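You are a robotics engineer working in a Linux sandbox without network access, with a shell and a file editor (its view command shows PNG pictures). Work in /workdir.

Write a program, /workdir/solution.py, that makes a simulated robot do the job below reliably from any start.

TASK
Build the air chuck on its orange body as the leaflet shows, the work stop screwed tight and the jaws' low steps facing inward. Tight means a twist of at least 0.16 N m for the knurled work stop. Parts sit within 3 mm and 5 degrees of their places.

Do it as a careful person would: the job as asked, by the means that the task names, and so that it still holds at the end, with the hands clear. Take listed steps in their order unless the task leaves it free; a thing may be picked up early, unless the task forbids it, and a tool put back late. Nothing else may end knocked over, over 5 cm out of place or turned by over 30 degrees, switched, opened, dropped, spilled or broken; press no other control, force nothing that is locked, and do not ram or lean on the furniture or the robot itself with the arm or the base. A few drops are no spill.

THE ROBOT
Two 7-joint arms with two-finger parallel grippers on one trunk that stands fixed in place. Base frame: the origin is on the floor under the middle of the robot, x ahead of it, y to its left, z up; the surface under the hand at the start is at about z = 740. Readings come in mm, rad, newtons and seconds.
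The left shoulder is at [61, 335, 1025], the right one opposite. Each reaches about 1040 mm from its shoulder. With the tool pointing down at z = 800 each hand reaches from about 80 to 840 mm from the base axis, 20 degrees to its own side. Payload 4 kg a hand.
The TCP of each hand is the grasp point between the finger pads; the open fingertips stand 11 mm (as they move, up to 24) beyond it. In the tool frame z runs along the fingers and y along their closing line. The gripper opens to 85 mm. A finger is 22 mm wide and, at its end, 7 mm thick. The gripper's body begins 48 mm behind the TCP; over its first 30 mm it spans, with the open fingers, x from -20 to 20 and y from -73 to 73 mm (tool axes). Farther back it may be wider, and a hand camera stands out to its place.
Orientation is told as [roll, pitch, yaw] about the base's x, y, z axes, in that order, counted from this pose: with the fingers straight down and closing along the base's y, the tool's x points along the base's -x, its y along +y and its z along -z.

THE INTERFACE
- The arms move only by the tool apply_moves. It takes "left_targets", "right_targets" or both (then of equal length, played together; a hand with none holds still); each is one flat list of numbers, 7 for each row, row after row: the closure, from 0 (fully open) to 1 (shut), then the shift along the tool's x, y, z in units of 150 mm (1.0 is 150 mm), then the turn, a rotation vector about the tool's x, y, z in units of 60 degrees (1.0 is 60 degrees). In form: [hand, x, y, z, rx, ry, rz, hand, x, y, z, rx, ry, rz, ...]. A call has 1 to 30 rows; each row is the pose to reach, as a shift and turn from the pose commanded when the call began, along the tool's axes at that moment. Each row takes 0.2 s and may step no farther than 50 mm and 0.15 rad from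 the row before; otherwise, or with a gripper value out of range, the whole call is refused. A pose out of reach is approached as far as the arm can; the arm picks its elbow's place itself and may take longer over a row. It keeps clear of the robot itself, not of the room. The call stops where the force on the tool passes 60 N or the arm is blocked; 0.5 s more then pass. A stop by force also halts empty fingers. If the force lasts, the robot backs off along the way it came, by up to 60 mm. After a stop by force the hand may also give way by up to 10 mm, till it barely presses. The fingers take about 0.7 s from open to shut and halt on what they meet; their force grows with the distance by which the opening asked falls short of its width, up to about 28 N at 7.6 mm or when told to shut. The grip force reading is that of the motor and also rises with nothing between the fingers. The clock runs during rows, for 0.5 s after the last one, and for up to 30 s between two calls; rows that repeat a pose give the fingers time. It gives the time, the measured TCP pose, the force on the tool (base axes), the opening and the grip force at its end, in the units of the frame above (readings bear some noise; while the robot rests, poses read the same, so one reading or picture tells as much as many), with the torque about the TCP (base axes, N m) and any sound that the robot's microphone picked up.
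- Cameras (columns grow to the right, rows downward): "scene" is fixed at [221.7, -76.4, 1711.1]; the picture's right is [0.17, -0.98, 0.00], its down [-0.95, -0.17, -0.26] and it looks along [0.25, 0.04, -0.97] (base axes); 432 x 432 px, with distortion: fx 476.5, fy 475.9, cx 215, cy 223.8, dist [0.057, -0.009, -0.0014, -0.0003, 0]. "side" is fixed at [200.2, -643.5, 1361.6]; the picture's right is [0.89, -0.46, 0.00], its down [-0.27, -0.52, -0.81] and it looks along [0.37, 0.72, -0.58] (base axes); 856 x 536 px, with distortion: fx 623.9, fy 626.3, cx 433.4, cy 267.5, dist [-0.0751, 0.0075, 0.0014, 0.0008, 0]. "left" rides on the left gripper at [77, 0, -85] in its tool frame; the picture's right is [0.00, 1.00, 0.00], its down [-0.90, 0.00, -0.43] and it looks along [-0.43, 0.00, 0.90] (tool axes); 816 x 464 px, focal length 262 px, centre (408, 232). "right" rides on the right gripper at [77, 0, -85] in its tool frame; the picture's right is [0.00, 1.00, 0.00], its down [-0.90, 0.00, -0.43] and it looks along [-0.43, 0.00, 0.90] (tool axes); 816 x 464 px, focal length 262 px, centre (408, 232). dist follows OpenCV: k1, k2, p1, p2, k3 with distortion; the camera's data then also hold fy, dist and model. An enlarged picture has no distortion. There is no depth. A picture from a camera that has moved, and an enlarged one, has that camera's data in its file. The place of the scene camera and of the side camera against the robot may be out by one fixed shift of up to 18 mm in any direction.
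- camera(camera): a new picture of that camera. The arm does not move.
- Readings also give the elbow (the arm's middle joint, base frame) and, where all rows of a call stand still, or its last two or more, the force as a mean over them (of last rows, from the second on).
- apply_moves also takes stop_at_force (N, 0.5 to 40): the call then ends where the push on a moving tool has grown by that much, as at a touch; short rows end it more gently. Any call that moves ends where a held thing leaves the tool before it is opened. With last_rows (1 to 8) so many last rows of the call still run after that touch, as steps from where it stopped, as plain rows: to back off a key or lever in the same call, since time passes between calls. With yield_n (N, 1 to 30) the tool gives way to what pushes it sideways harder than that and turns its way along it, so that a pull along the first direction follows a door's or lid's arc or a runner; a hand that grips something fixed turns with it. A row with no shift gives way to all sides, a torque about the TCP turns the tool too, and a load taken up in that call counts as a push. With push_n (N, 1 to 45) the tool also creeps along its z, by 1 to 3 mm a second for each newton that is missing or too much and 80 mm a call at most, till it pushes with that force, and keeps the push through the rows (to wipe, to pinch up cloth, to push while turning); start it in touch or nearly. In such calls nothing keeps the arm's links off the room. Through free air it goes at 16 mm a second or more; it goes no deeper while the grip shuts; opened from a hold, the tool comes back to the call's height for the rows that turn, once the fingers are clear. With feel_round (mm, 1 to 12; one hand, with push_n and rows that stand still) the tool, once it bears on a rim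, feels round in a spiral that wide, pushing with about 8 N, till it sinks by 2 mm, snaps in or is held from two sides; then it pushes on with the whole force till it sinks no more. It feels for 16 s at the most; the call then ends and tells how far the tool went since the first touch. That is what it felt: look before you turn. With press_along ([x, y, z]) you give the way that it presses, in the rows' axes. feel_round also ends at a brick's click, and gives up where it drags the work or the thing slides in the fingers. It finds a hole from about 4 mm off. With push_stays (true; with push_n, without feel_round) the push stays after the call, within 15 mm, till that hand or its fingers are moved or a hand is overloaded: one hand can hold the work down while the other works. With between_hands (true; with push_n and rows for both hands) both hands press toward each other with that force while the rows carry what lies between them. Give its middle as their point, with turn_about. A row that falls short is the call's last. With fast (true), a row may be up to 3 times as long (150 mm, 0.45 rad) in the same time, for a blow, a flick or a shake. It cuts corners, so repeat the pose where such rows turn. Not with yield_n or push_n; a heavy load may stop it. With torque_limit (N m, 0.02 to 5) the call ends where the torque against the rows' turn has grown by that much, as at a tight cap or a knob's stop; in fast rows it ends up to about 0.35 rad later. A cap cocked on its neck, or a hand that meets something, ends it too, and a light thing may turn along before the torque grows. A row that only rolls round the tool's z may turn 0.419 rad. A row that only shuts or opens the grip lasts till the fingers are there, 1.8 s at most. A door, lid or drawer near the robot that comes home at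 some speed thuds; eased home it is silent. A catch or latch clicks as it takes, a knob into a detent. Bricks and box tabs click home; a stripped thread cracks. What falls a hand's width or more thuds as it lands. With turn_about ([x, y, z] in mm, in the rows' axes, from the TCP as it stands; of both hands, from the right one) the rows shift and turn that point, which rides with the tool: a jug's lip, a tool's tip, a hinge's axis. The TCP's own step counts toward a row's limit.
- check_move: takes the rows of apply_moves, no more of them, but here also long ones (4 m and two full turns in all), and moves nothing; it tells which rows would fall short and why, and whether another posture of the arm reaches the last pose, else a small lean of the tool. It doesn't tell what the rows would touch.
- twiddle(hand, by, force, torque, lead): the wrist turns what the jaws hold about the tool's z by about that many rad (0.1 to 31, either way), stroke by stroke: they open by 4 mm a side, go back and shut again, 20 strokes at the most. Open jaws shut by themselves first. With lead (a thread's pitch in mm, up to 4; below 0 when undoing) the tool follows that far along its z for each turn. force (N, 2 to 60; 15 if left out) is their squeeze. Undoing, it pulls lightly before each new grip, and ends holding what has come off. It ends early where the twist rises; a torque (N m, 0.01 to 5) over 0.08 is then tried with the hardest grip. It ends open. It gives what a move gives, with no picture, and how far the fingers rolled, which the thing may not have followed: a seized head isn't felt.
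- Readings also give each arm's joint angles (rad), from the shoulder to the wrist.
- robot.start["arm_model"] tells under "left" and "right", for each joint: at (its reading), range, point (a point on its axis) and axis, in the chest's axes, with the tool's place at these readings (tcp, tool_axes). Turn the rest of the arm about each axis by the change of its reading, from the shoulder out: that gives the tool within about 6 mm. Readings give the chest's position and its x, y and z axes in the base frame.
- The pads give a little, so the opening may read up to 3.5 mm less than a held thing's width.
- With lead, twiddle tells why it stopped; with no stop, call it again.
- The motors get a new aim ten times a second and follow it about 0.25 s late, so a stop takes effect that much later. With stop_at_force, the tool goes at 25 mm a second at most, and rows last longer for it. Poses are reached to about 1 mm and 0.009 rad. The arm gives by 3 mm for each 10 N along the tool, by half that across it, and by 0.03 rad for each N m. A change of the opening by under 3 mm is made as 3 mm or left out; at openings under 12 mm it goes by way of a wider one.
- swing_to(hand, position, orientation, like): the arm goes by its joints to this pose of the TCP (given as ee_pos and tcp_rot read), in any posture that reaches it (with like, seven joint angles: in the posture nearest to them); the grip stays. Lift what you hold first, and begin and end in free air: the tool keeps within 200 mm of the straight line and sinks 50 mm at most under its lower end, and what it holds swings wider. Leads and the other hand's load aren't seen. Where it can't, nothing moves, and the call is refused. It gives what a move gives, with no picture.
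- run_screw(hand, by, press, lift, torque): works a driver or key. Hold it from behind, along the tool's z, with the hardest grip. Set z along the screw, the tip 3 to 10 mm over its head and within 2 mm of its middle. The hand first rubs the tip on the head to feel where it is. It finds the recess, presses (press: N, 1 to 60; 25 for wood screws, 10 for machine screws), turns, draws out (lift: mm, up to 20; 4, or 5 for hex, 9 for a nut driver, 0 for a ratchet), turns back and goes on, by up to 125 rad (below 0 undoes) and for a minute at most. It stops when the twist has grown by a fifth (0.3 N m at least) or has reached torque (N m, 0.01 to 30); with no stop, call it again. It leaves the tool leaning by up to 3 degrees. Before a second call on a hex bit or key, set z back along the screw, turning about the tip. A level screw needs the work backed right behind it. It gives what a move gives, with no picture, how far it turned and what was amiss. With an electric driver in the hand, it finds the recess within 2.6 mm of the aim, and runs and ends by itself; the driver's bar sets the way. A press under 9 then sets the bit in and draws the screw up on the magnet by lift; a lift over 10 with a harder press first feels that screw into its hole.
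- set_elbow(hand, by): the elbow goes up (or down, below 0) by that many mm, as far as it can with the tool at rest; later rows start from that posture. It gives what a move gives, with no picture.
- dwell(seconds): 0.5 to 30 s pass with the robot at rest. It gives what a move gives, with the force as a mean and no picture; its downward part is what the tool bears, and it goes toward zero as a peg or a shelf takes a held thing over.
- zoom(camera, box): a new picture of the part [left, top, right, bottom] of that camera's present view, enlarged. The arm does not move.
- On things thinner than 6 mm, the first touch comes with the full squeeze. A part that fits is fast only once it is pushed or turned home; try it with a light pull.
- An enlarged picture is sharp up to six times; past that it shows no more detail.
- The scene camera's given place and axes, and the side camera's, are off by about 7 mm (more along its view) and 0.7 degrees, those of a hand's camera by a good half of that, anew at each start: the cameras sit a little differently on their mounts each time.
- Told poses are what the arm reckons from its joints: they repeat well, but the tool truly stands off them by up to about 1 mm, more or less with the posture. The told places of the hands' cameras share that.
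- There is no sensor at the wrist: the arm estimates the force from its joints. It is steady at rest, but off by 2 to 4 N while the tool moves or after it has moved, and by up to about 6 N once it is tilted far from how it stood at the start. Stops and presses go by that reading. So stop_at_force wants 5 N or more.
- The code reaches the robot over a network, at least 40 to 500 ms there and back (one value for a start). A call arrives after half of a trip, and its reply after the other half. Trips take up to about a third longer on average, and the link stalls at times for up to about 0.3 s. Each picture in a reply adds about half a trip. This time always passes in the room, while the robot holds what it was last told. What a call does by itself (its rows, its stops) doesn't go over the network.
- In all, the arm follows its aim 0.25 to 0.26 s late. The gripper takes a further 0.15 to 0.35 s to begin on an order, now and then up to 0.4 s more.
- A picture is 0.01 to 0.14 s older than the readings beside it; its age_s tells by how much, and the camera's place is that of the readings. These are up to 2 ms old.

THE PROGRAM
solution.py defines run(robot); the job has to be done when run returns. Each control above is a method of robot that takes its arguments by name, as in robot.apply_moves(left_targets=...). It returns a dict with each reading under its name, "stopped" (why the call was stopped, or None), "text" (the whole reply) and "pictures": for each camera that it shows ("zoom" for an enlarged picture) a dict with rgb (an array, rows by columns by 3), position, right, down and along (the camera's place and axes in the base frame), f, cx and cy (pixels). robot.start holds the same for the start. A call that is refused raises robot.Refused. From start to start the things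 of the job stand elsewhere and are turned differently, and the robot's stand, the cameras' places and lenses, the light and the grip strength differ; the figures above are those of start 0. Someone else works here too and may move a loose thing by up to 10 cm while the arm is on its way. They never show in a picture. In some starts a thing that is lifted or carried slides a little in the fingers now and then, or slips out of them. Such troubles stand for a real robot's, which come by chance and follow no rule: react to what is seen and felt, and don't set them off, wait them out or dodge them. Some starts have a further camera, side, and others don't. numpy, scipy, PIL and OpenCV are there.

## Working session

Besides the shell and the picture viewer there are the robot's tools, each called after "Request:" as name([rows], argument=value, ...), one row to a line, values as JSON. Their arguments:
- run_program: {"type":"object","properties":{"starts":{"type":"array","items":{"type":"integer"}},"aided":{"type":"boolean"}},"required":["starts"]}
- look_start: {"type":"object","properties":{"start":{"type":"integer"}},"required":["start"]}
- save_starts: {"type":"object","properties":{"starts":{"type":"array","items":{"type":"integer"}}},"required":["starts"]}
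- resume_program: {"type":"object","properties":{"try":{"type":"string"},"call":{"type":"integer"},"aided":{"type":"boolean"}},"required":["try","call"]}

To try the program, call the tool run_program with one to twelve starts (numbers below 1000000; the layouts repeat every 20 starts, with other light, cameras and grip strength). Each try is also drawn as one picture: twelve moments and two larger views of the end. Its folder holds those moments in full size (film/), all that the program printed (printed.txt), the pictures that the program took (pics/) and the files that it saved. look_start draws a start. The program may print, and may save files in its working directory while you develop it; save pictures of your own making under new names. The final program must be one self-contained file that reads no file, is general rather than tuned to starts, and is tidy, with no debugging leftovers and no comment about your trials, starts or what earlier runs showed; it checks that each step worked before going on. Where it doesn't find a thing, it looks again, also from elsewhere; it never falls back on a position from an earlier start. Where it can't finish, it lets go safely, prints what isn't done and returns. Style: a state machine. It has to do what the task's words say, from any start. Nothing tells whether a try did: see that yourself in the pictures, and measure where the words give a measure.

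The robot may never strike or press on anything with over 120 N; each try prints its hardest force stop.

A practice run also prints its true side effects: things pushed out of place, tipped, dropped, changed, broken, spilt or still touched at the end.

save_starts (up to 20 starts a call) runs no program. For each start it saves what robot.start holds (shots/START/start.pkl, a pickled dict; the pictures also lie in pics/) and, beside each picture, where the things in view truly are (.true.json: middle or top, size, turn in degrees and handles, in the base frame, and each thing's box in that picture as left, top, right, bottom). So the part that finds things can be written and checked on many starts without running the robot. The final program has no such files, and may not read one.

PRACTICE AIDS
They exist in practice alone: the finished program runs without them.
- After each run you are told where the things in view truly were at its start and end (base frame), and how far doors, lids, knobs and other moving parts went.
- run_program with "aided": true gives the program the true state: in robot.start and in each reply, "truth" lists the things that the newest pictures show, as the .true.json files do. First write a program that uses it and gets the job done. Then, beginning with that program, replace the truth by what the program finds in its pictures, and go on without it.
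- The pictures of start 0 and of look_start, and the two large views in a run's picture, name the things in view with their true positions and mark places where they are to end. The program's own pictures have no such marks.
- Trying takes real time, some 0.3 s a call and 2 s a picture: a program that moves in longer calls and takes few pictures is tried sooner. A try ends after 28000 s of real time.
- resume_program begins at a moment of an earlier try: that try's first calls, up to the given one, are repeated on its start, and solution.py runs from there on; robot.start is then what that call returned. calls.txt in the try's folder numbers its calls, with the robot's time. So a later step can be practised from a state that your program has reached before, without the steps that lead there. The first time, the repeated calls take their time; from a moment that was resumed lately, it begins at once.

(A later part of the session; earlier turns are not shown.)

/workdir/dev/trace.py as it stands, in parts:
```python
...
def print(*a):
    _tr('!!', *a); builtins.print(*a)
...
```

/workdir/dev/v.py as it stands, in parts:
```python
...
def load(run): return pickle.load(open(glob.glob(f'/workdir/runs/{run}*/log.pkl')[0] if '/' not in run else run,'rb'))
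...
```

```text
truly, at the end (base frame, mm): chuck piston middle [535.0, 30.0, 788.0], turned -40.0 degrees; chuck cover middle [535.0, 30.0, 798.0], turned 150.0 degrees; master jaw middle [516.0, -3.0, 789.0], turned -120.0 degrees; stepped top jaw middle [577.0, 30.0, 820.0], turned 0.0 degrees; master jaw middle [573.0, 30.0, 789.0], turned 0.0 degrees; stepped top jaw middle [515.0, -6.0, 820.0], turned -120.0 degrees; master jaw middle [516.0, 63.0, 789.0], turned 120.0 degrees; stepped top jaw middle [515.0, 65.0, 820.0], turned 120.0 degrees; knurled work stop middle [535.0, 30.0, 817.0], turned 139.0 degrees; soft jaw pack middle [415.0, 472.0, 750.0], turned -4.0 degrees; orange plug middle [395.0, -508.0, 748.0], turned 0.0 degrees; green plug middle [443.0, -508.0, 748.0], turned 0.0 degrees; blue plug middle [491.0, -508.0, 748.0], turned 0.0 degrees; brown sample mailer right inner wall middle [400.0, 571.0, 741.0], turned to 0.0 degrees (shut 90.0, open 0.0); brown sample mailer right wall top middle [400.0, 604.0, 741.0], turned to 0.0 degrees (shut 90.0, open 0.0); brown sample mailer right outer wall middle [400.0, 638.0, 741.0], turned to -0.0 degrees (shut 90.0, open 0.0)
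truly, parts that move: brown sample mailer right inner wall turns from 90 (shut) to 0 (open) degrees: 0 at the start, 0 to 0 on the way, 0 at the end; brown sample mailer right wall top turns from 90 (shut) to 0 (open) degrees: 0 at the start, 0 to 0 on the way, 0 at the end; brown sample mailer right outer wall turns from 90 (shut) to 0 (open) degrees: -0 at the start, -0 to -0 on the way, -0 at the end; brown sample mailer right front ear turns from 90 (shut) to 0 (open) degrees: -0 at the start, -0 to -0 on the way, -0 at the end; brown sample mailer right back ear turns from 90 (shut) to 0 (open) degrees: 0 at the start, 0 to 0 on the way, 0 at the end
The chuck is built: all parts are in their places and the work stop is tight.

start 104: the program ran to its end; ended at 604 s after 232 calls; force stops 0; side effects: none; picture: runs/022_start104/film.png
truly, at the start (base frame, mm): chuck piston middle [513.0, -138.0, 759.0], turned 179.0 degrees; chuck cover middle [425.0, 200.0, 752.0], turned -88.0 degrees; master jaw middle [531.0, -189.0, 759.0], turned -74.0 degrees; stepped top jaw middle [452.0, -90.0, 760.0], turned 53.0 degrees; master jaw middle [591.0, -77.0, 759.0], turned -22.0 degrees; stepped top jaw middle [355.0, 24.0, 760.0], turned 33.0 degrees; master jaw middle [309.0, -195.0, 759.0], turned -133.0 degrees; stepped top jaw middle [571.0, -297.0, 760.0], turned 89.0 degrees; knurled work stop middle [560.0, 149.0, 747.0], turned 96.0 degrees; air chuck leaflet middle [749.0, 40.0, 873.0], turned -86.0 degrees
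truly, at the end (base frame, mm): chuck piston middle [485.0, 30.0, 788.0], turned 180.0 degrees; chuck cover middle [485.0, 30.0, 798.0], turned -90.0 degrees; master jaw middle [466.0, 63.0, 789.0], turned -60.0 degrees; stepped top jaw middle [465.0, 65.0, 820.0], turned 120.0 degrees; master jaw middle [523.0, 31.0, 789.0], turned 0.0 degrees; stepped top jaw middle [526.0, 31.0, 820.0], turned 0.0 degrees; master jaw middle [466.0, -2.0, 789.0], turned -120.0 degrees; stepped top jaw middle [465.0, -5.0, 820.0], turned -120.0 degrees; knurled work stop middle [485.0, 30.0, 817.0], turned -68.0 degrees; soft jaw pack middle [365.0, 472.0, 750.0], turned -4.0 degrees; green plug middle [393.0, -507.0, 748.0], turned 0.0 degrees; blue plug middle [441.0, -507.0, 748.0], turned 0.0 degrees; orange plug middle [345.0, -507.0, 748.0], turned 0.0 degrees; brown sample mailer right inner wall middle [350.0, 571.0, 741.0], turned to 0.0 degrees (shut 90.0, open 0.0); brown sample mailer right wall top middle [350.0, 604.0, 741.0], turned to 0.0 degrees (shut 90.0, open 0.0); brown sample mailer right outer wall middle [350.0, 638.0, 741.0], turned to -0.0 degrees (shut 90.0, open 0.0)
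truly, parts that move: brown sample mailer right inner wall turns from 90 (shut) to 0 (open) degrees: 0 at the start, 0 to 0 on the way, 0 at the end; brown sample mailer right wall top turns from 90 (shut) to 0 (open) degrees: 0 at the start, 0 to 0 on the way, 0 at the end; brown sample mailer right outer wall turns from 90 (shut) to 0 (open) degrees: -0 at the start, -0 to -0 on the way, -0 at the end; brown sample mailer right back ear turns from 90 (shut) to 0 (open) degrees: 0 at the start, 0 to 0 on the way, 0 at the end; brown sample mailer right lid wing turns from 90 (shut) to 0 (open) degrees: 0 at the start, 0 to 0 on the way, 0 at the end
The chuck is built: all parts are in their places and the work stop is tight.

start 105: the program ran to its end; ended at 619 s after 235 calls; force stops 0; side effects: none; picture: runs/022_start105/film.png
truly, at the start (base frame, mm): chuck piston middle [534.0, 118.0, 759.0], turned 116.0 degrees; chuck cover middle [643.0, 46.0, 752.0], turned 88.0 degrees; master jaw middle [605.0, -222.0, 759.0], turned -121.0 degrees; stepped top jaw middle [564.0, -280.0, 760.0], turned -64.0 degrees; master jaw middle [408.0, -73.0, 759.0], turned 160.0 degrees; stepped top jaw middle [518.0, -434.0, 760.0], turned 56.0 degrees; master jaw middle [543.0, -345.0, 759.0], turned -49.0 degrees; stepped top jaw middle [450.0, -263.0, 760.0], turned 7.0 degrees; knurled work stop middle [508.0, -196.0, 747.0], turned -110.0 degrees; green plug middle [493.0, -657.0, 748.0], turned 0.0 degrees; orange plug middle [445.0, -657.0, 748.0], turned 0.0 degrees; blue plug middle [541.0, -657.0, 748.0], turned 0.0 degrees; soft jaw pack middle [465.0, 322.0, 750.0], turned -4.0 degrees
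truly, at the end (base frame, mm): chuck piston middle [585.0, -120.0, 788.0], turned 109.0 degrees; chuck cover middle [585.0, -120.0, 798.0], turned 30.0 degrees; master jaw middle [566.0, -153.0, 789.0], turned -120.0 degrees; stepped top jaw middle [626.0, -120.0, 820.0], turned 0.0 degrees; master jaw middle [566.0, -87.0, 789.0], turned 120.0 degrees; stepped top jaw middle [565.0, -156.0, 820.0], turned -120.0 degrees; master jaw middle [623.0, -120.0, 789.0], turned 0.0 degrees; stepped top jaw middle [565.0, -85.0, 820.0], turned 120.0 degrees; knurled work stop middle [585.0, -120.0, 817.0], turned 121.0 degrees; brown sample mailer right inner wall middle [450.0, 421.0, 741.0], turned to 0.0 degrees (shut 90.0, open 0.0); soft jaw pack middle [465.0, 322.0, 750.0], turned -4.0 degrees; brown sample mailer right wall top middle [450.0, 454.0, 741.0], turned to 0.0 degrees (shut 90.0, open 0.0); brown sample mailer right outer wall middle [450.0, 488.0, 741.0], turned to -0.0 degrees (shut 90.0, open 0.0); brown sample mailer right front ear middle [364.0, 497.0, 741.0], turned to -0.0 degrees (shut 90.0, open 0.0); brown sample mailer right back ear middle [535.0, 497.0, 741.0], turned to 0.0 degrees (shut 90.0, open 0.0); brown sample mailer front wall middle [363.0, 617.0, 741.0], turned to 0.0 degrees (shut 90.0, open 0.0)
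truly, parts that move: brown sample mailer right inner wall turns from 90 (shut) to 0 (open) degrees: 0 at the start, 0 to 0 on the way, 0 at the end; brown sample mailer right wall top turns from 90 (shut) to 0 (open) degrees: 0 at the start, 0 to 0 on the way, 0 at the end; brown sample mailer right outer wall turns from 90 (shut) to 0 (open) degrees: -0 at the start, -0 to -0 on the way, -0 at the end; brown sample mailer right front ear turns from 90 (shut) to 0 (open) degrees: -0 at the start, -0 to -0 on the way, -0 at the end; brown sample mailer right back ear turns from 90 (shut) to 0 (open) degrees: 0 at the start, 0 to 0 on the way, 0 at the end; brown sample mailer front wall turns from 90 (shut) to 0 (open) degrees: 0 at the start, 0 to 0 on the way, 0 at the end; brown sample mailer right lid wing turns from 90 (shut) to 0 (open) degrees: 0 at the start, 0 to 0 on the way, 0 at the end
Setback in pick: the piston is no longer where it was
The chuck is built: all parts are in their places and the work stop is tight.

start 106: the program ran to its end; ended at 738 s after 281 calls; force stops 0; side effects: none; picture: runs/022_start106/film.png
truly, at the start (base frame, mm): chuck piston middle [441.0, 141.0, 759.0], turned -16.0 degrees; chuck cover middle [565.0, 134.0, 752.0], turned 82.0 degrees; master jaw middle [525.0, 36.0, 759.0], turned -174.0 degrees; stepped top jaw middle [402.0, 79.0, 760.0], turned -105.0 degrees; master jaw middle [505.0, -430.0, 759.0], turned 145.0 degrees; stepped top jaw middle [697.0, -241.0, 760.0], turned -52.0 degrees; master jaw middle [701.0, -71.0, 759.0], turned 14.0 degrees; stepped top jaw middle [661.0, 17.0, 760.0], turned 134.0 degrees; knurled work stop middle [517.0, -176.0, 747.0], turned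 147.0 degrees; soft jaw pack middle [465.0, 372.0, 750.0], turned -4.0 degrees; air chuck leaflet middle [860.0, -64.0, 873.0], turned -92.0 degrees; orange plug middle [445.0, -607.0, 748.0], turned 0.0 degrees; green plug middle [493.0, -607.0, 748.0], turned 0.0 degrees; blue plug middle [541.0, -607.0, 748.0], turned 0.0 degrees
truly, at the end (base frame, mm): chuck piston middle [585.0, -70.0, 788.0], turned -45.0 degrees; chuck cover middle [585.0, -70.0, 798.0], turned 30.0 degrees; master jaw middle [623.0, -70.0, 789.0], turned -180.0 degrees; stepped top jaw middle [565.0, -105.0, 820.0], turned -120.0 degrees; master jaw middle [566.0, -103.0, 789.0], turned -120.0 degrees; stepped top jaw middle [626.0, -70.0, 820.0], turned 0.0 degrees; master jaw middle [566.0, -37.0, 789.0], turned -60.0 degrees; stepped top jaw middle [565.0, -35.0, 820.0], turned 120.0 degrees; knurled work stop middle [585.0, -70.0, 817.0], turned 19.0 degrees; soft jaw pack middle [465.0, 372.0, 750.0], turned -4.0 degrees; brown sample mailer right inner wall middle [450.0, 471.0, 741.0], turned to 0.0 degrees (shut 90.0, open 0.0); brown sample mailer right wall top middle [450.0, 504.0, 741.0], turned to 0.0 degrees (shut 90.0, open 0.0); brown sample mailer right outer wall middle [450.0, 538.0, 741.0], turned to -0.0 degrees (shut 90.0, open 0.0); brown sample mailer right front ear middle [364.0, 547.0, 741.0], turned to -0.0 degrees (shut 90.0, open 0.0); brown sample mailer right back ear middle [535.0, 547.0, 741.0], turned to 0.0 degrees (shut 90.0, open 0.0); orange plug middle [445.0, -607.0, 748.0], turned 0.0 degrees
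truly, parts that move: brown sample mailer right inner wall turns from 90 (shut) to 0 (open) degrees: 0 at the start, 0 to 0 on the way, 0 at the end; brown sample mailer right wall top turns from 90 (shut) to 0 (open) degrees: 0 at the start, 0 to 0 on the way, 0 at the end; brown sample mailer right outer wall turns from 90 (shut) to 0 (open) degrees: -0 at the start, -0 to -0 on the way, -0 at the end; brown sample mailer right front ear turns from 90 (shut) to 0 (open) degrees: -0 at the start, -0 to -0 on the way, -0 at the end; brown sample mailer right back ear turns from 90 (shut) to 0 (open) degrees: 0 at the start, 0 to 0 on the way, 0 at the end; brown sample mailer front wall turns from 90 (shut) to 0 (open) degrees: 0 at the start, 0 to 0 on the way, 0 at the end; brown sample mailer right lid wing turns from 90 (shut) to 0 (open) degrees: 0 at the start, 0 to 0 on the way, 0 at the end
Setback in pick: the cover is no longer where it was
Setback in carry: the right arm stopped short: stopped in row 5 (right hand): the held thing left the tool; the commanded pose is now the measured one
The chuck is built: all parts are in their places and the work stop is tight.

start 107: the program ran to its end; ended at 556 s after 225 calls; force stops 0; side effects: none; picture: runs/022_start107/film.png
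truly, at the start (base frame, mm): chuck piston middle [470.0, 311.0, 759.0], turned -66.0 degrees; chuck cover middle [502.0, 187.0, 752.0], turned 107.0 degrees; master jaw middle [450.0, -282.0, 759.0], turned 155.0 degrees; stepped top jaw middle [548.0, -94.0, 760.0], turned 117.0 degrees; master jaw middle [474.0, -113.0, 759.0], turned 174.0 degrees; stepped top jaw middle [537.0, -269.0, 760.0], turned 62.0 degrees; master jaw middle [391.0, -148.0, 759.0], turned -48.0 degrees; stepped top jaw middle [389.0, 99.0, 760.0], turned 168.0 degrees; knurled work stop middle [375.0, 313.0, 747.0], turned -37.0 degrees; soft jaw pack middle [415.0, 472.0, 750.0], turned -4.0 degrees; air chuck leaflet middle [788.0, -57.0, 873.0], turned -88.0 degrees
truly, at the end (base frame, mm): chuck piston middle [535.0, 30.0, 788.0], turned -96.0 degrees; chuck cover middle [535.0, 30.0, 798.0], turned 150.0 degrees; master jaw middle [516.0, -3.0, 789.0], turned -120.0 degrees; stepped top jaw middle [515.0, 65.0, 820.0], turned 120.0 degrees; master jaw middle [573.0, 31.0, 789.0], turned -180.0 degrees; stepped top jaw middle [576.0, 31.0, 820.0], turned 0.0 degrees; master jaw middle [516.0, 63.0, 789.0], turned -60.0 degrees; stepped top jaw middle [515.0, -5.0, 820.0], turned -120.0 degrees; knurled work stop middle [535.0, 30.0, 817.0], turned 166.0 degrees; soft jaw pack middle [415.0, 472.0, 750.0], turned -4.0 degrees; orange plug middle [395.0, -507.0, 748.0], turned 0.0 degrees; green plug middle [443.0, -507.0, 748.0], turned 0.0 degrees; blue plug middle [491.0, -507.0, 748.0], turned 0.0 degrees; brown sample mailer right inner wall middle [400.0, 571.0, 741.0], turned to 0.0 degrees (shut 90.0, open 0.0); brown sample mailer right wall top middle [400.0, 604.0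, 741.0], turned to 0.0 degrees (shut 90.0, open 0.0); brown sample mailer right outer wall middle [400.0, 638.0, 741.0], turned to -0.0 degrees (shut 90.0, open 0.0)
truly, parts that move: brown sample mailer right inner wall turns from 90 (shut) to 0 (open) degrees: 0 at the start, 0 to 0 on the way, 0 at the end; brown sample mailer right wall top turns from 90 (shut) to 0 (open) degrees: 0 at the start, 0 to 0 on the way, 0 at the end; brown sample mailer right outer wall turns from 90 (shut) to 0 (open) degrees: -0 at the start, -0 to -0 on the way, -0 at the end; brown sample mailer right back ear turns from 90 (shut) to 0 (open) degrees: 0 at the start, 0 to 0 on the way, 0 at the end; brown sample mailer right front ear turns from 90 (shut) to 0 (open) degrees: -0 at the start, -0 to -0 on the way, -0 at the end
The chuck is built: all parts are in their places and the work stop is tight.

start 108: the program ran to its end; ended at 772 s after 296 calls; force stops 0; side effects: none; picture: runs/022_start108/film.png
truly, at the start (base frame, mm): chuck piston middle [322.0, 330.0, 759.0], turned -122.0 degrees; chuck cover middle [462.0, 236.0, 752.0], turned 179.0 degrees; master jaw middle [494.0, -115.0, 759.0], turned 48.0 degrees; stepped top jaw middle [527.0, -49.0, 760.0], turned 71.0 degrees; master jaw middle [299.0, -236.0, 759.0], turned 142.0 degrees; stepped top jaw middle [403.0, -119.0, 760.0], turned 127.0 degrees; master jaw middle [583.0, 200.0, 759.0], turned -148.0 degrees; stepped top jaw middle [618.0, 73.0, 760.0], turned 75.0 degrees; knurled work stop middle [562.0, 315.0, 747.0], turned 134.0 degrees; soft jaw pack middle [365.0, 522.0, 750.0], turned -4.0 degrees; air chuck leaflet middle [767.0, 155.0, 873.0], turned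 -89.0 degrees; brown sample mailer right inner wall middle [350.0, 621.0, 741.0], turned to 0.0 degrees (shut 90.0, open 0.0)
truly, at the end (base frame, mm): chuck piston middle [485.0, 80.0, 788.0], turned 105.0 degrees; chuck cover middle [485.0, 80.0, 798.0], turned 150.0 degrees; master jaw middle [466.0, 47.0, 789.0], turned 60.0 degrees; stepped top jaw middle [465.0, 116.0, 820.0], turned 120.0 degrees; master jaw middle [466.0, 113.0, 789.0], turned 120.0 degrees; stepped top jaw middle [465.0, 44.0, 820.0], turned -120.0 degrees; master jaw middle [523.0, 80.0, 789.0], turned 180.0 degrees; stepped top jaw middle [526.0, 79.0, 820.0], turned 0.0 degrees; knurled work stop middle [485.0, 80.0, 817.0], turned -25.0 degrees; green plug middle [393.0, -458.0, 748.0], turned 0.0 degrees; blue plug middle [441.0, -458.0, 748.0], turned 0.0 degrees; orange plug middle [345.0, -458.0, 748.0], turned 0.0 degrees; soft jaw pack middle [365.0, 522.0, 750.0], turned -4.0 degrees; brown sample mailer right inner wall middle [350.0, 621.0, 741.0], turned to 0.0 degrees (shut 90.0, open 0.0); brown sample mailer right wall top middle [350.0, 654.0, 741.0], turned to 0.0 degrees (shut 90.0, open 0.0); brown sample mailer right outer wall middle [350.0, 688.0, 741.0], turned to -0.0 degrees (shut 90.0, open 0.0)
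truly, parts that move: brown sample mailer right inner wall turns from 90 (shut) to 0 (open) degrees: 0 at the start, 0 to 0 on the way, 0 at the end; brown sample mailer right wall top turns from 90 (shut) to 0 (open) degrees: 0 at the start, 0 to 0 on the way, 0 at the end; brown sample mailer right outer wall turns from 90 (shut) to 0 (open) degrees: -0 at the start, -0 to -0 on the way, -0 at the end; brown sample mailer right back ear turns from 90 (shut) to 0 (open) degrees: 0 at the start, 0 to 0 on the way, 0 at the end; brown sample mailer right front ear turns from 90 (shut) to 0 (open) degrees: -0 at the start, -0 to -0 on the way, -0 at the end; brown sample mailer right lid wing turns from 90 (shut) to 0 (open) degrees: 0 at the start, 0 to 0 on the way, 0 at the end
Setback in carry: the left arm stopped short: stopped in row 5 (left hand): the held thing left the tool; the commanded pose is now the measured one
Setback in carry: the left arm stopped short: stopped in row 3 (left hand): the held thing left the tool; the commanded pose is now the measured one
Setback in carry: the left arm stopped short: stopped in row 4 (left hand): the held thing left the tool; the commanded pose is now the measured one
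The chuck is built: all parts are in their places and the work stop is tight.

start 109: the program ran to its end; ended at 394 s after 231 calls; force stops 0; side effects: none; picture: runs/022_start109/film.png
truly, at the start (base frame, mm): chuck piston middle [398.0, -126.0, 759.0], turned -173.0 degrees; chuck cover middle [574.0, 103.0, 752.0], turned 127.0 degrees; master jaw middle [684.0, -222.0, 759.0], turned 97.0 degrees; stepped top jaw middle [374.0, -304.0, 760.0], turned 23.0 degrees; master jaw middle [653.0, -123.0, 759.0], turned -162.0 degrees; stepped top jaw middle [662.0, -49.0, 760.0], turned 52.0 degrees; master jaw middle [457.0, -390.0, 759.0], turned -172.0 degrees; stepped top jaw middle [526.0, -365.0, 760.0], turned -59.0 degrees; knurled work stop middle [392.0, 144.0, 747.0], turned -46.0 degrees; soft jaw pack middle [415.0, 372.0, 750.0], turned -4.0 degrees; air chuck leaflet middle [822.0, -79.0, 873.0], turned -89.0 degrees; green plug middle [443.0, -607.0, 748.0], turned 0.0 degrees; orange plug middle [395.0, -607.0, 748.0], turned 0.0 degrees; blue plug middle [491.0, -607.0, 748.0], turned 0.0 degrees
truly, at the end (base frame, mm): chuck piston middle [535.0, -70.0, 788.0], turned -173.0 degrees; chuck cover middle [574.0, 103.0, 752.0], turned 127.0 degrees; master jaw middle [523.0, -33.0, 792.0], turned 120.0 degrees; stepped top jaw middle [374.0, -304.0, 760.0], turned 23.0 degrees; master jaw middle [573.0, -70.0, 789.0], turned -180.0 degrees; stepped top jaw middle [662.0, -49.0, 760.0], turned 52.0 degrees; master jaw middle [516.0, -103.0, 789.0], turned -120.0 degrees; stepped top jaw middle [526.0, -365.0, 760.0], turned -59.0 degrees; knurled work stop middle [392.0, 144.0, 747.0], turned -46.0 degrees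; soft jaw pack middle [415.0, 372.0, 750.0], turned -4.0 degrees; brown sample mailer right inner wall middle [400.0, 471.0, 741.0], turned to 0.0 degrees (shut 90.0, open 0.0); brown sample mailer right wall top middle [400.0, 504.0, 741.0], turned to 0.0 degrees (shut 90.0, open 0.0); brown sample mailer right outer wall middle [400.0, 538.0, 741.0], turned to -0.0 degrees (shut 90.0, open 0.0); air chuck leaflet middle [822.0, -79.0, 873.0], turned -89.0 degrees; brown sample mailer right front ear middle [314.0, 547.0, 741.0], turned to -0.0 degrees (shut 90.0, open 0.0); brown sample mailer right back ear middle [485.0, 547.0, 741.0], turned to 0.0 degrees (shut 90.0, open 0.0)
truly, parts that move: brown sample mailer right inner wall turns from 90 (shut) to 0 (open) degrees: 0 at the start, 0 to 0 on the way, 0 at the end; brown sample mailer right wall top turns from 90 (shut) to 0 (open) degrees: 0 at the start, 0 to 0 on the way, 0 at the end; brown sample mailer right outer wall turns from 90 (shut) to 0 (open) degrees: -0 at the start, -0 to -0 on the way, -0 at the end; brown sample mailer right back ear turns from 90 (shut) to 0 (open) degrees: 0 at the start, 0 to 0 on the way, 0 at the end; brown sample mailer right front ear turns from 90 (shut) to 0 (open) degrees: -0 at the start, -0 to -0 on the way, -0 at the end; brown sample mailer right lid wing turns from 90 (shut) to 0 (open) degrees: 0 at the start, 0 to 0 on the way, 0 at the end
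Setback in pick: the master jaw is no longer where it was
Setback in carry: the right arm stopped short: out of reach
Setback in carry: the right arm stopped short: out of reach
Setback in carry: the right arm stopped short: out of reach
Setback in carry: the right arm stopped short: out of reach
Setback in carry: the right arm stopped short: out of reach
Setback in carry: the right arm stopped short: out of reach
Setback in carry: the right arm stopped short: out of reach
Setback in carry: the right arm stopped short: out of reach
Setback in carry: the right arm stopped short: out of reach
Setback in carry: the right arm stopped short: out of reach
Setback in carry: the right arm stopped short: out of reach
Setback in carry: the right arm stopped short: out of reach
Setback in carry: the right arm stopped short: out of reach
Setback in carry: the right arm stopped short: out of reach
Setback in carry: the right arm stopped short: out of reach
Setback in carry: the right arm stopped short: out of reach
Setback in carry: the right arm stopped short: out of reach
Setback in carry: the right arm stopped short: out of reach
Setback in carry: the right arm stopped short: out of reach
Setback in carry: the right arm stopped short: out of reach
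Setback in carry: the right arm stopped short: out of reach
Setback in carry: the right arm stopped short: out of reach
Setback in carry: the right arm stopped short: out of reach
Setback in carry: the right arm stopped short: out of reach
Setback in carry: the right arm stopped short: out of reach
Setback in carry: the right arm stopped short: out of reach
Setback in carry: the right arm stopped short: out of reach
Setback in carry: the right arm stopped short: out of reach
Setback in carry: the right arm stopped short: out of reach
Setback in carry: the right arm stopped short: out of reach
Not done. Still to be put in or made fast: 1 x master jaw, 1 x cover, 1 x work stop, 3 x top jaw

start 110: the program ran to its end; ended at 557 s after 236 calls; force stops 0; side effects: none; picture: runs/022_start110/film.png
truly, at the start (base frame, mm): chuck piston middle [425.0, 141.0, 759.0], turned -162.0 degrees; chuck cover middle [629.0, 199.0, 752.0], turned 98.0 degrees; master jaw middle [457.0, -129.0, 759.0], turned -15.0 degrees; stepped top jaw middle [396.0, 25.0, 760.0], turned -60.0 degrees; master jaw middle [475.0, -61.0, 759.0], turned -63.0 degrees; stepped top jaw middle [583.0, -51.0, 760.0], turned 50.0 degrees; master jaw middle [635.0, -149.0, 759.0], turned 19.0 degrees; stepped top jaw middle [353.0, -64.0, 760.0], turned -37.0 degrees; knurled work stop middle [349.0, 127.0, 747.0], turned -36.0 degrees; blue plug middle [491.0, -457.0, 748.0], turned 0.0 degrees; green plug middle [443.0, -457.0, 748.0], turned 0.0 degrees; orange plug middle [395.0, -457.0, 748.0], turned 0.0 degrees; soft jaw pack middle [415.0, 522.0, 750.0], turned -4.0 degrees; air chuck leaflet middle [816.0, 90.0, 873.0], turned -91.0 degrees
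truly, at the end (base frame, mm): chuck piston middle [535.0, 80.0, 788.0], turned -162.0 degrees; chuck cover middle [536.0, 80.0, 798.0], turned 30.0 degrees; master jaw middle [573.0, 80.0, 789.0], turned 0.0 degrees; stepped top jaw middle [515.0, 45.0, 820.0], turned -120.0 degrees; master jaw middle [516.0, 113.0, 789.0], turned -60.0 degrees; stepped top jaw middle [514.0, 116.0, 820.0], turned 120.0 degrees; master jaw middle [516.0, 47.0, 789.0], turned 60.0 degrees; stepped top jaw middle [576.0, 80.0, 820.0], turned 0.0 degrees; knurled work stop middle [535.0, 80.0, 817.0], turned -157.0 degrees; orange plug middle [395.0, -457.0, 748.0], turned 0.0 degrees; green plug middle [443.0, -457.0, 748.0], turned 0.0 degrees; blue plug middle [491.0, -457.0, 748.0], turned 0.0 degrees; soft jaw pack middle [415.0, 522.0, 750.0], turned -4.0 degrees; brown sample mailer right inner wall middle [400.0, 621.0, 741.0], turned to 0.0 degrees (shut 90.0, open 0.0); brown sample mailer right wall top middle [400.0, 654.0, 741.0], turned to 0.0 degrees (shut 90.0, open 0.0); brown sample mailer right outer wall middle [400.0, 688.0, 741.0], turned to -0.0 degrees (shut 90.0, open 0.0)
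truly, parts that move: brown sample mailer right inner wall turns from 90 (shut) to 0 (open) degrees: 0 at the start, 0 to 0 on the way, 0 at the end; brown sample mailer right wall top turns from 90 (shut) to 0 (open) degrees: 0 at the start, 0 to 0 on the way, 0 at the end; brown sample mailer right outer wall turns from 90 (shut) to 0 (open) degrees: -0 at the start, -0 to -0 on the way, -0 at the end; brown sample mailer right back ear turns from 90 (shut) to 0 (open) degrees: 0 at the start, 0 to 0 on the way, 0 at the end; brown sample mailer right front ear turns from 90 (shut) to 0 (open) degrees: -0 at the start, -0 to -0 on the way, -0 at the end
The chuck is built: all parts are in their places and the work stop is tight.

start 111: the program ran to its end; ended at 808 s after 310 calls; force stops 0; side effects: none; picture: runs/022_start111/film.png
truly, at the start (base frame, mm): chuck piston middle [638.0, -84.0, 759.0], turned 38.0 degrees; chuck cover middle [442.0, 142.0, 752.0], turned -159.0 degrees; master jaw middle [491.0, -85.0, 759.0], turned 34.0 degrees; stepped top jaw middle [555.0, -230.0, 760.0], turned -164.0 degrees; master jaw middle [554.0, 165.0, 759.0], turned 171.0 degrees; stepped top jaw middle [707.0, 173.0, 760.0], turned -93.0 degrees; master jaw middle [674.0, -318.0, 759.0], turned 178.0 degrees; stepped top jaw middle [412.0, -128.0, 760.0], turned 146.0 degrees; knurled work stop middle [452.0, -24.0, 747.0], turned -178.0 degrees; green plug middle [493.0, -507.0, 748.0], turned 0.0 degrees; orange plug middle [445.0, -507.0, 748.0], turned 0.0 degrees; blue plug middle [541.0, -507.0, 748.0], turned 0.0 degrees
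truly, at the end (base frame, mm): chuck piston middle [585.0, 30.0, 788.0], turned 38.0 degrees; chuck cover middle [585.0, 30.0, 798.0], turned 150.0 degrees; master jaw middle [566.0, -2.0, 789.0], turned 60.0 degrees; stepped top jaw middle [565.0, -5.0, 820.0], turned -120.0 degrees; master jaw middle [566.0, 63.0, 789.0], turned 120.0 degrees; stepped top jaw middle [626.0, 31.0, 820.0], turned 1.0 degrees; master jaw middle [623.0, 31.0, 789.0], turned 180.0 degrees; stepped top jaw middle [565.0, 66.0, 820.0], turned 120.0 degrees; knurled work stop middle [585.0, 30.0, 817.0], turned 61.0 degrees; soft jaw pack middle [465.0, 472.0, 750.0], turned -4.0 degrees; orange plug middle [445.0, -507.0, 748.0], turned 0.0 degrees; green plug middle [493.0, -507.0, 748.0], turned 0.0 degrees; blue plug middle [541.0, -507.0, 748.0], turned 0.0 degrees; brown sample mailer right inner wall middle [450.0, 571.0, 741.0], turned to 0.0 degrees (shut 90.0, open 0.0); brown sample mailer right wall top middle [450.0, 604.0, 741.0], turned to 0.0 degrees (shut 90.0, open 0.0); brown sample mailer right outer wall middle [450.0, 638.0, 741.0], turned to -0.0 degrees (shut 90.0, open 0.0)
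truly, parts that move: brown sample mailer right inner wall turns from 90 (shut) to 0 (open) degrees: 0 at the start, 0 to 0 on the way, 0 at the end; brown sample mailer right wall top turns from 90 (shut) to 0 (open) degrees: 0 at the start, 0 to 0 on the way, 0 at the end; brown sample mailer right outer wall turns from 90 (shut) to 0 (open) degrees: -0 at the start, -0 to -0 on the way, -0 at the end; brown sample mailer right front ear turns from 90 (shut) to 0 (open) degrees: -0 at the start, -0 to -0 on the way, -0 at the end; brown sample mailer right back ear turns from 90 (shut) to 0 (open) degrees: 0 at the start, 0 to 0 on the way, 0 at the end; brown sample mailer right lid wing turns from 90 (shut) to 0 (open) degrees: 0 at the start, 0 to 0 on the way, 0 at the end
Setback in pick: the master jaw is no longer where it was
Setback in carry: the left arm stopped short: stopped in row 5 (left hand): the held thing left the tool; the commanded pose is now the measured one
Setback in carry: the left arm stopped short: stopped in row 5 (left hand): the held thing left the tool; the commanded pose is now the measured one
Setback in pick: the left arm stopped short: out of reach
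The chuck is built: all parts are in their places and the work stop is tight.
```

```bash
cd /workdir; python3 dev/s.py 022 -q | cut -c1-200 | grep -v "out of reach \[right" | head -60; n=$(grep -n "out of reach" runs/022_start109/trace.txt | head -1 | cut -d: -f1); sed -n $((n-32)),$((n+22))p runs/022_start109/trace.txt | cut -c1-330
```

```text
022_start100 OK cpu 48 gaps -0.5..0.0 miss 0.9 ['pick#29 piston 0.17']
022_start101 OK cpu 125 gaps -0.7..0.1 miss 0.6 []
  !! Setback in carry: the left arm stopped short: stopped in row 5 (left hand): the held thing left the tool; the commanded pose is now the measured on [left master jaw 0]
  !! Setback in pick: the left arm stopped short: stopped in row 10 (left hand): the force on the tool changed by as much as was asked; the commanded po [left master jaw None]
  !! Setback in carry: the left arm stopped short: stopped in row 5 (left hand): the held thing left the tool; the commanded pose is now the measured on [left top jaw 0]
022_start102 OK cpu 35 gaps -0.6..0.4 miss 0.6 []
022_start103 OK cpu 40 gaps -0.7..0.1 miss 0.6 ['pick#32 master jaw 0.54', 'pick#36 master jaw 0.22', 'pick#40 cover 0.69', 'pick#40 cover 0.69', 'pick#60 top jaw 0.41']
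022_start104 OK cpu 31 gaps -0.5..0.0 miss 0.7 ['pick#18 piston 0.21', 'pick#22 master jaw 0.36', 'pick#26 master jaw 0.34', 'pick#30 master jaw 0.26', 'pick#34 cover 0.48', 'pick#48 top jaw 0.06']
022_start105 OK cpu 74 gaps -0.7..0.1 miss 0.5 ['pick#19 piston 0.01', 'pick#19 piston 0.01', 'pick#26 master jaw 0.23', 'pick#34 master jaw 0.21', 'pick#42 work stop 0.16', 'pick#50 top jaw 0.22', 'p
  !! Setback in pick: the piston is no longer where it was [right piston 0]
022_start106 OK cpu 113 gaps -0.6..0.2 miss 0.7 ['pick#44 cover 0.07', 'pick#44 cover 0.06']
  !! Setback in pick: the cover is no longer where it was [left cover 0]
  !! Setback in carry: the right arm stopped short: stopped in row 5 (right hand): the held thing left the tool; the commanded pose is now the measured  [right top jaw 1]
022_start107 OK cpu 34 gaps -1.2..0.0 miss 0.7 ['pick#18 piston 0.24', 'pick#38 work stop 0.56']
022_start108 OK cpu 145 gaps -0.4..0.2 miss 0.7 []
  !! Setback in carry: the left arm stopped short: stopped in row 5 (left hand): the held thing left the tool; the commanded pose is now the measured on [left piston 0]
  !! Setback in carry: the left arm stopped short: stopped in row 3 (left hand): the held thing left the tool; the commanded pose is now the measured on [left master jaw 2]
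  !! Setback in carry: the left arm stopped short: stopped in row 4 (left hand): the held thing left the tool; the commanded pose is now the measured on [left master jaw 1]
022_start109 FAIL cpu 65 gaps -0.4..0.0 miss 0.4 ['pick#43 master jaw 0.03', 'pick#43 master jaw 0.06']
  !! Setback in pick: the master jaw is no longer where it was [right master jaw 0]
  !! Not done. Still to be put in or made fast: 1 x master jaw, 1 x cover, 1 x work stop, 3 x top jaw [right master jaw 0]
022_start110 OK cpu 48 gaps -0.6..0.2 miss 0.7 ['pick#30 piston 0.16', 'pick#34 master jaw 0.56', 'pick#38 master jaw 0.39', 'pick#42 master jaw 0.39']
022_start111 OK cpu 185 gaps -0.8..0.3 miss 0.5 ['pick#24 master jaw 0.01', 'pick#24 master jaw 0.05']
  !! Setback in pick: the master jaw is no longer where it was [left master jaw 1]
  !! Setback in carry: the left arm stopped short: stopped in row 5 (left hand): the held thing left the tool; the commanded pose is now the measured on [left top jaw 1]
  !! Setback in carry: the left arm stopped short: stopped in row 5 (left hand): the held thing left the tool; the commanded pose is now the measured on [left top jaw 2]
  !! Setback in pick: the left arm stopped short: out of reach [left top jaw None]
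   r t166.2 [ 515.8 -102.9  852.9] yaw-2.100 lean [-2.  6.] w 26.4 0.0 F [1.6, 0.3, 0.0] q567 [ 1.13  1.41 -0.24] 
   r t171.2 [ 677.9 -214.3  819.3] yaw-4.471 lean [3. 4.] w 26.4 0.0 F [0.9, 1.5, -1.8] q567 [ 0.88  1.31 -1.96] 
   r t172.4 [ 686.  -219.1  818.4] yaw-4.595 lean [2. 3.] w 26.4 0.1 F [0.6, 0.4, -0.9] q567 [ 0.86  1.32 -2.05] 
   r t173.6 [ 685.7 -219.1  817.4] yaw-4.595 lean [2. 3.] w 26.0 0.0 F [0.7, 0.4, -0.3] q567 [ 0.86  1.32 -2.05] 
      #43 master jaw 0.03 ev-216 [ 685.05 -217.51  758.27] yaw 98.0 tilt 0.1 d [-0.59  2.02 -0.11] [-0.01 -0.01  1.07]
      #43 master jaw 0.06 ev-175 [ 674.22 -207.25  758.05] yaw 96.2 tilt 0.1
!! Setback in pick: the master jaw is no longer where it was
== recover  cpu 38
   r t175.3 [ 685.5 -220.2  817.3] yaw-4.595 lean [2. 3.] w 32.3 0.0 F [0.1, 0.3, -0.2] q567 [ 0.86  1.31 -2.05] 
   r t176.8 [ 685.5 -219.5  832.4] yaw-4.595 lean [3. 3.] w 32.3 0.2 F [1.3, -0.2, -1.9] q567 [ 0.85  1.34 -2.04] 
   r t178.0 [ 685.5 -219.3  838.3] yaw-4.595 lean [3. 3.] w 32.3 0.1 F [1.0, 0.6, -1.6] q567 [ 0.85  1.35 -2.04] 
   r t183.0 [ 685.7 -219.4  959.4] yaw-2.224 lean [-0. -4.] w 32.3 0.1 F [0.4, 0.3, -0.6] q567 [1.1  1.73 0.32] 
   r t187.2 [ 684.5 -219.6 1049.2] yaw-0.328 lean [ 2. -5.] w 31.9 0.0 F [0.6, 0.4, -0.7] q567 [1.26 1.97 2.36] 
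== survey  cpu 38
      #45 piston 0.30 ev-26 [ 683.02 -157.86  758.06] yaw 0.1 tilt 0.1
      #45 master jaw 0.99 ev489 [ 680.26 -158.23  758.99] yaw 98.1 tilt 0.2
      #45 work stop 0.34 ev1 [ 680.08 -161.14  746.85] yaw 0.0 tilt 0.0
      #45 top jaw 0.38 ev33 [ 678.68 -154.13  760.3 ] yaw 98.1 tilt 0.2
      #45 master jaw 0.98 ev485 [ 680.23 -158.24  759.15] yaw 98.1 tilt 0.2
== choose  cpu 42
== pick ('right', 'master jaw', 0, 'cost 5.5 margin 6.0 w 14 slants 0 0') cpu 42
   r t196.5 [ 682.1 -185.9  927.1] yaw-2.681 lean [-3.  6.] w 26.0 0.1 F [0.8, 0.4, 0.7] q567 [ 1.09  1.67 -0.2 ] 
   r t200.6 [ 680.2 -157.7  824.4] yaw-4.571 lean [-2.  3.] w 26.0 0.0 F [2.1, 0.5, 0.7] q567 [ 0.91  1.37 -2.11] 
   r t201.9 [ 680.  -157.8  817.4] yaw-4.571 lean [-2.  3.] w 26.0 0.0 F [1.1, 0.0, 1.1] q567 [ 0.91  1.36 -2.12] 
      #46 master jaw 0.97 ev460 [ 679.26 -157.57  758.38] yaw 98.0 tilt 0.2 d [-1.05  0.69 -0.61] [ 0.12  0.15 -0.04]
      #46 master jaw 0.97 ev458 [ 679.26 -157.58  758.38] yaw 98.0 tilt 0.2
      #46 master jaw 0.97 ev458 [ 679.26 -157.58  758.4 ] yaw 98.0 tilt 0.2
   r t206.1 [ 679.4 -157.4  817.9] yaw-4.571 lean [ 7. -1.] w 26.4 0.1 F [1.3, -0.7, 0.2] q567 [ 0.91  1.35 -2.12] 
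   r t208.7 [ 678.9 -157.9  782.5] yaw-4.571 lean [7. 1.] w 26.0 0.0 F [1.9, -1.1, 2.8] q567 [ 0.94  1.28 -2.14] 
   r t210.1 [ 678.9 -157.9  782.7] yaw-4.571 lean [5. 1.] w 14.1 39.4 F [2.0, -0.9, 2.9] q567 [ 0.94  1.29 -2.14] 
== carry  cpu 45
   r t211.6 [ 679.1 -158.1  835.2] yaw-4.571 lean [ 7. -1.] w 14.1 39.1 F [0.9, 0.9, -2.0] q567 [ 0.9   1.38 -2.12] 
   r t213.8 [525.3 -43.9 871.2] yaw-4.213 lean [ 1. -2.] w 14.1 39.1 F [-0.1, 1.2, -1.4] q567 [ 1.24  1.59 -2.41] ['right hand out of reach, approached as far as the arm can: row 7 (row 7: joint 1 at its end (1 is at the shoulder); short by 12.0 mm and 0.017 rad)']
!! Setback in carry: the right arm stopped short: out of reach
== recover  cpu 45
   r t216.2 [525.2 -44.2 901.7] yaw-4.211 lean [ 1. -2.] w 14.1 38.1 F [0.9, 0.9, -2.4] q567 [ 1.19  1.62 -2.38] 
== carry  cpu 45
   r t216.9 [525.2 -44.2 901.5] yaw-4.211 lean [ 1. -2.] w 14.1 38.1 F [0.9, 0.9, -2.3] q567 [ 1.19  1.62 -2.38] ['right hand out of reach, approached as far as the arm can: row 1 (row 1: joint 1 at its end (1 is at the shoulder); short by 6.0 mm and 0.017 rad)']
!! Setback in carry: the right arm stopped short: out of reach
== recover  cpu 45
   r t219.3 [524.9 -46.3 931.8] yaw-4.213 lean [ 7. -4.] w 14.1 39.0 F [0.2, -0.5, -1.9] q567 [ 1.15  1.66 -2.36] 
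== carry  cpu 45
   r t220.1 [524.9 -46.3 932. ] yaw-4.213 lean [ 7. -4.] w 14.1 39.1 F [0.2, -0.5, -2.0] q567 [ 1.15  1.66 -2.36] ['right hand out of reach, approached as far as the arm can: row 1 (row 1: joint 1 at its end (1 is at the shoulder); short by 5.0 mm and 0.017 rad)']
!! Setback in carry: the right arm stopped short: out of reach
== recover  cpu 45
   r t221.5 [524.7 -47.4 946.1] yaw-4.213 lean [ 7. -4.] w 14.1 38.5 F [0.9, 0.3, -1.3] q567 [ 1.06  1.61 -2.31] ['right hand out of reach, approached as far as the arm can: row 4 (row 4: joint 1 at its end (1 is at the shoulder); short by 5.0 mm and 0.0 rad)']
== carry  cpu 46
   r t222.8 [522.8 -46.5 946.9] yaw-4.213 lean [ 7. -4.] w 14.1 38.8 F [1.7, 0.2, -1.0] q567 [ 1.06  1.61 -2.31] ['right hand out of reach, approached as far as the arm can: row 1 (row 1: joint 1 at its end (1 is at the shoulder); short by 22.0 mm and 0.052 rad)']
!! Setback in carry: the right arm stopped short: out of reach
== recover  cpu 46
   r t224.0 [524.4 -47.2 957.1] yaw-4.220 lean [10. -7.] w 14.1 38.6 F [0.7, -0.1, -1.4] q567 [ 1.06  1.64 -2.32] ['right hand out of reach, approached as far as the arm can: row 3 (row 3: joint 1 at its end (1 is at the shoulder); short by 5.0 mm and 0.017 rad)']
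== carry  cpu 46
   r t224.8 [522.8 -46.5 957.8] yaw-4.220 lean [10. -7.] w 14.1 39.3 F [0.4, -0.5, -1.7] q567 [ 1.06  1.64 -2.32] ['right hand out of reach, approached as far as the arm can: row 1 (row 1: joint 1 at its end (1 is at the shoulder); short by 18.0 mm and 0.035 rad)']
!! Setback in carry: the right arm stopped short: out of reach
== recover  cpu 46
```

```bash
cd /workdir && python3 - <<'EOF'
import pickle
s=pickle.load(open('shots/9/start.pkl','rb'))
for n in ('left','right'):
    m=s['arm_model'][n]
    print(n); 
    for k in ('at','range','point','axis'): print('  ',k,m[k])
    print(s[n+'_joint angles'], s[n+'_elbow'])
EOF
grep -n "^   r " runs/022_start109/trace.txt | head -75 | awk '{ $1=""; print }' | sed -E 's/lean \[[^]]*\] w [0-9. ]+F \[[^]]*\]//' | cut -c1-110 | awk 'NR%2==0'; grep -n "21[0-9]\.[0-9] s" runs/022_start109/calls.txt; grep -h "out of reach" runs/0[12]*/trace.txt | grep -o "joint [0-9] at its end\|row [0-9]*: [a-z' ]*" | sed -E 's/row [0-9]*: //' | sort | uniq -c
```

```text
left
   at [0.34086, 0.40387, -0.37106, 1.23342, 0.14242, 1.52856, 2.45114]
   range [[-3.05433, 3.05433], [-2.19911, 2.19911], [-3.05433, 3.05433], [0.03491, 2.53073], [-3.05433, 3.05433], [-2.04204, 2.04204], [-3.05433, 3.05433]]
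   point [[60.0, 330.0, -128.4], [61.8, 335.1, 0.0], [141.8, 313.4, 193.5], [215.8, 280.9, 387.8], [372.4, 143.4, 380.1], [453.9, 75.9, 375.8], [453.8, 75.6, 208.3]]
   axis [[0.0, 0.0, -1.0], [0.3343, 0.9425, 0.0], [0.3704, -0.1314, 0.9196], [0.6257, 0.7669, -0.1425], [0.7704, -0.6362, -0.0412], [0.6367, 0.7711, -0.0007], [0.0003, -0.0012, -1.0]]
[0.34, 0.403, -0.372, 1.234, 0.143, 1.529, 2.45] [216.0, 281.0, 1413.2]
right
   at [0.50265, 0.38345, 0.97354, 1.50011, -0.31625, 1.42401, -2.65726]
   range [[-3.05433, 3.05433], [-2.19911, 2.19911], [-3.05433, 3.05433], [0.03491, 2.53073], [-3.05433, 3.05433], [-2.04204, 2.04204], [-3.05433, 3.05433]]
   point [[60.0, -330.0, -128.4], [62.6, -334.7, 0.0], [134.6, -302.4, 195.1], [206.1, -259.0, 388.2], [391.4, -349.2, 356.2], [484.3, -397.7, 340.9], [484.5, -398.0, 173.5]]
   axis [[0.0, 0.0, 1.0], [-0.4818, 0.8763, 0.0], [-0.3278, -0.1802, -0.9274], [0.4011, 0.8622, -0.3093], [-0.8764, 0.4594, 0.1443], [0.4641, 0.8858, -0.0016], [-0.001, 0.0024, 1.0]]
[0.503, 0.384, 0.974, 1.499, -0.316, 1.424, -2.658] [206.0, -259.1, 1412.8]
 r t37.1 [ 589.4 -150.6 1053.4] yaw-0.077  q567 [0.82 1.74 2.29]
 r t43.0 [ 399.8 -399.7 1029.7] yaw-0.710  q567 [0.5 1.37 2.06]
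 r t66.2 [555.6 -70.9 893.1] yaw-0.002  q567 [0.91 1.37 2.07]
 r t74.1 [515.6 -70.8 893.7] yaw-3.142  q567 [ 0.81 1.26 -1.1 ]
 r t83.1 [ 396.8 -127.1 820.2] yaw0.009  q567 [1.28 1.45 1.44]
 r t86.0 [ 397.7 -126.7 817.8] yaw0.009  q567 [1.28 1.45 1.44]
 r t89.8 [ 397.6 -126.4 783.4] yaw0.009  q567 [1.37 1.42 1.4 ]
 r t93.6 [535.8 -69.4 875.4] yaw0.004  q567 [1.25 1.63 1.84]
 r t96.9 [535.2 -69.2 864. ] yaw0.004  q567 [1.27 1.61 1.83]
 r t103.7 [535.5 -69.7 813.3] yaw0.004  q567 [1.33 1.54 1.81]
 r t107.6 [535.7 -68.8 852.4] yaw0.004  q567 [1.28 1.59 1.83]
 r t114.4 [ 654.2 -121.5 818.3] yaw-2.833  q567 [ 1.06 1.4 -0.54]
 r t117.3 [ 652.9 -122. 817.7] yaw-2.833  q567 [ 1.06 1.4 -0.55]
 r t121.1 [ 652.5 -122.5 783.2] yaw-2.833  q567 [ 1.09 1.34 -0.56]
 r t124.8 [573.1 -69.6 871.8] yaw-3.141  q567 [ 1.01 1.41 -1.08]
 r t128.8 [572.9 -69.7 842.2] yaw-3.142  q567 [ 1.04 1.36 -1.1 ]
 r t133.0 [572.2 -69.9 813.3] yaw-3.142  q567 [ 1.07 1.31 -1.12]
 r t136.5 [571.9 -69.9 845.6] yaw-3.141  q567 [ 1.04 1.36 -1.11]
 r t141.1 [ 456.3 -390.7 820.5] yaw-3.007  q567 [ 1.14 1.17 -0.75]
 r t143.9 [ 457.7 -390.2 817.5] yaw-3.009  q567 [ 1.14 1.17 -0.75]
 r t147.9 [ 457. -390. 782.3] yaw-3.009  q567 [ 1.24 1.13 -0.81]
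 r t152.3 [ 516.7 -102.2 871.9] yaw-2.093  q567 [ 1.11 1.44 -0.23]
 r t156.1 [ 515.7 -102.5 842.3] yaw-2.092  q567 [ 1.15 1.4 -0.25]
 r t160.5 [ 515.8 -103. 812.1] yaw-2.101  q567 [ 1.2 1.35 -0.28]
 r t164.5 [ 515.6 -103. 844.9] yaw-2.101  q567 [ 1.15 1.4 -0.26]
 r t171.2 [ 677.9 -214.3 819.3] yaw-4.471  q567 [ 0.88 1.31 -1.96]
 r t173.6 [ 685.7 -219.1 817.4] yaw-4.595  q567 [ 0.86 1.32 -2.05]
 r t176.8 [ 685.5 -219.5 832.4] yaw-4.595  q567 [ 0.85 1.34 -2.04]
 r t183.0 [ 685.7 -219.4 959.4] yaw-2.224  q567 [1.1 1.73 0.32]
 r t196.5 [ 682.1 -185.9 927.1] yaw-2.681  q567 [ 1.09 1.67 -0.2 ]
 r t201.9 [ 680. -157.8 817.4] yaw-4.571  q567 [ 0.91 1.36 -2.12]
 r t208.7 [ 678.9 -157.9 782.5] yaw-4.571  q567 [ 0.94 1.28 -2.14]
 r t211.6 [ 679.1 -158.1 835.2] yaw-4.571  q567 [ 0.9 1.38 -2.12]
 r t216.2 [525.2 -44.2 901.7] yaw-4.211  q567 [ 1.19 1.62 -2.38]
 r t219.3 [524.9 -46.3 931.8] yaw-4.213  q567 [ 1.15 1.66 -2.36]
 r t221.5 [524.7 -47.4 946.1] yaw-4.213  q567 [ 1.06 1.61 -2.31] ['right hand out of reach, approached as far 
 r t224.0 [524.4 -47.2 957.1] yaw-4.220  q567 [ 1.06 1.64 -2.32] ['right hand out of reach, approached as far 
118:118 210.1 s apply_moves
119:119 211.6 s apply_moves
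120:120 213.8 s apply_moves
121:121 216.2 s apply_moves
122:122 216.9 s apply_moves
123:123 219.3 s apply_moves
     68 joint 
```

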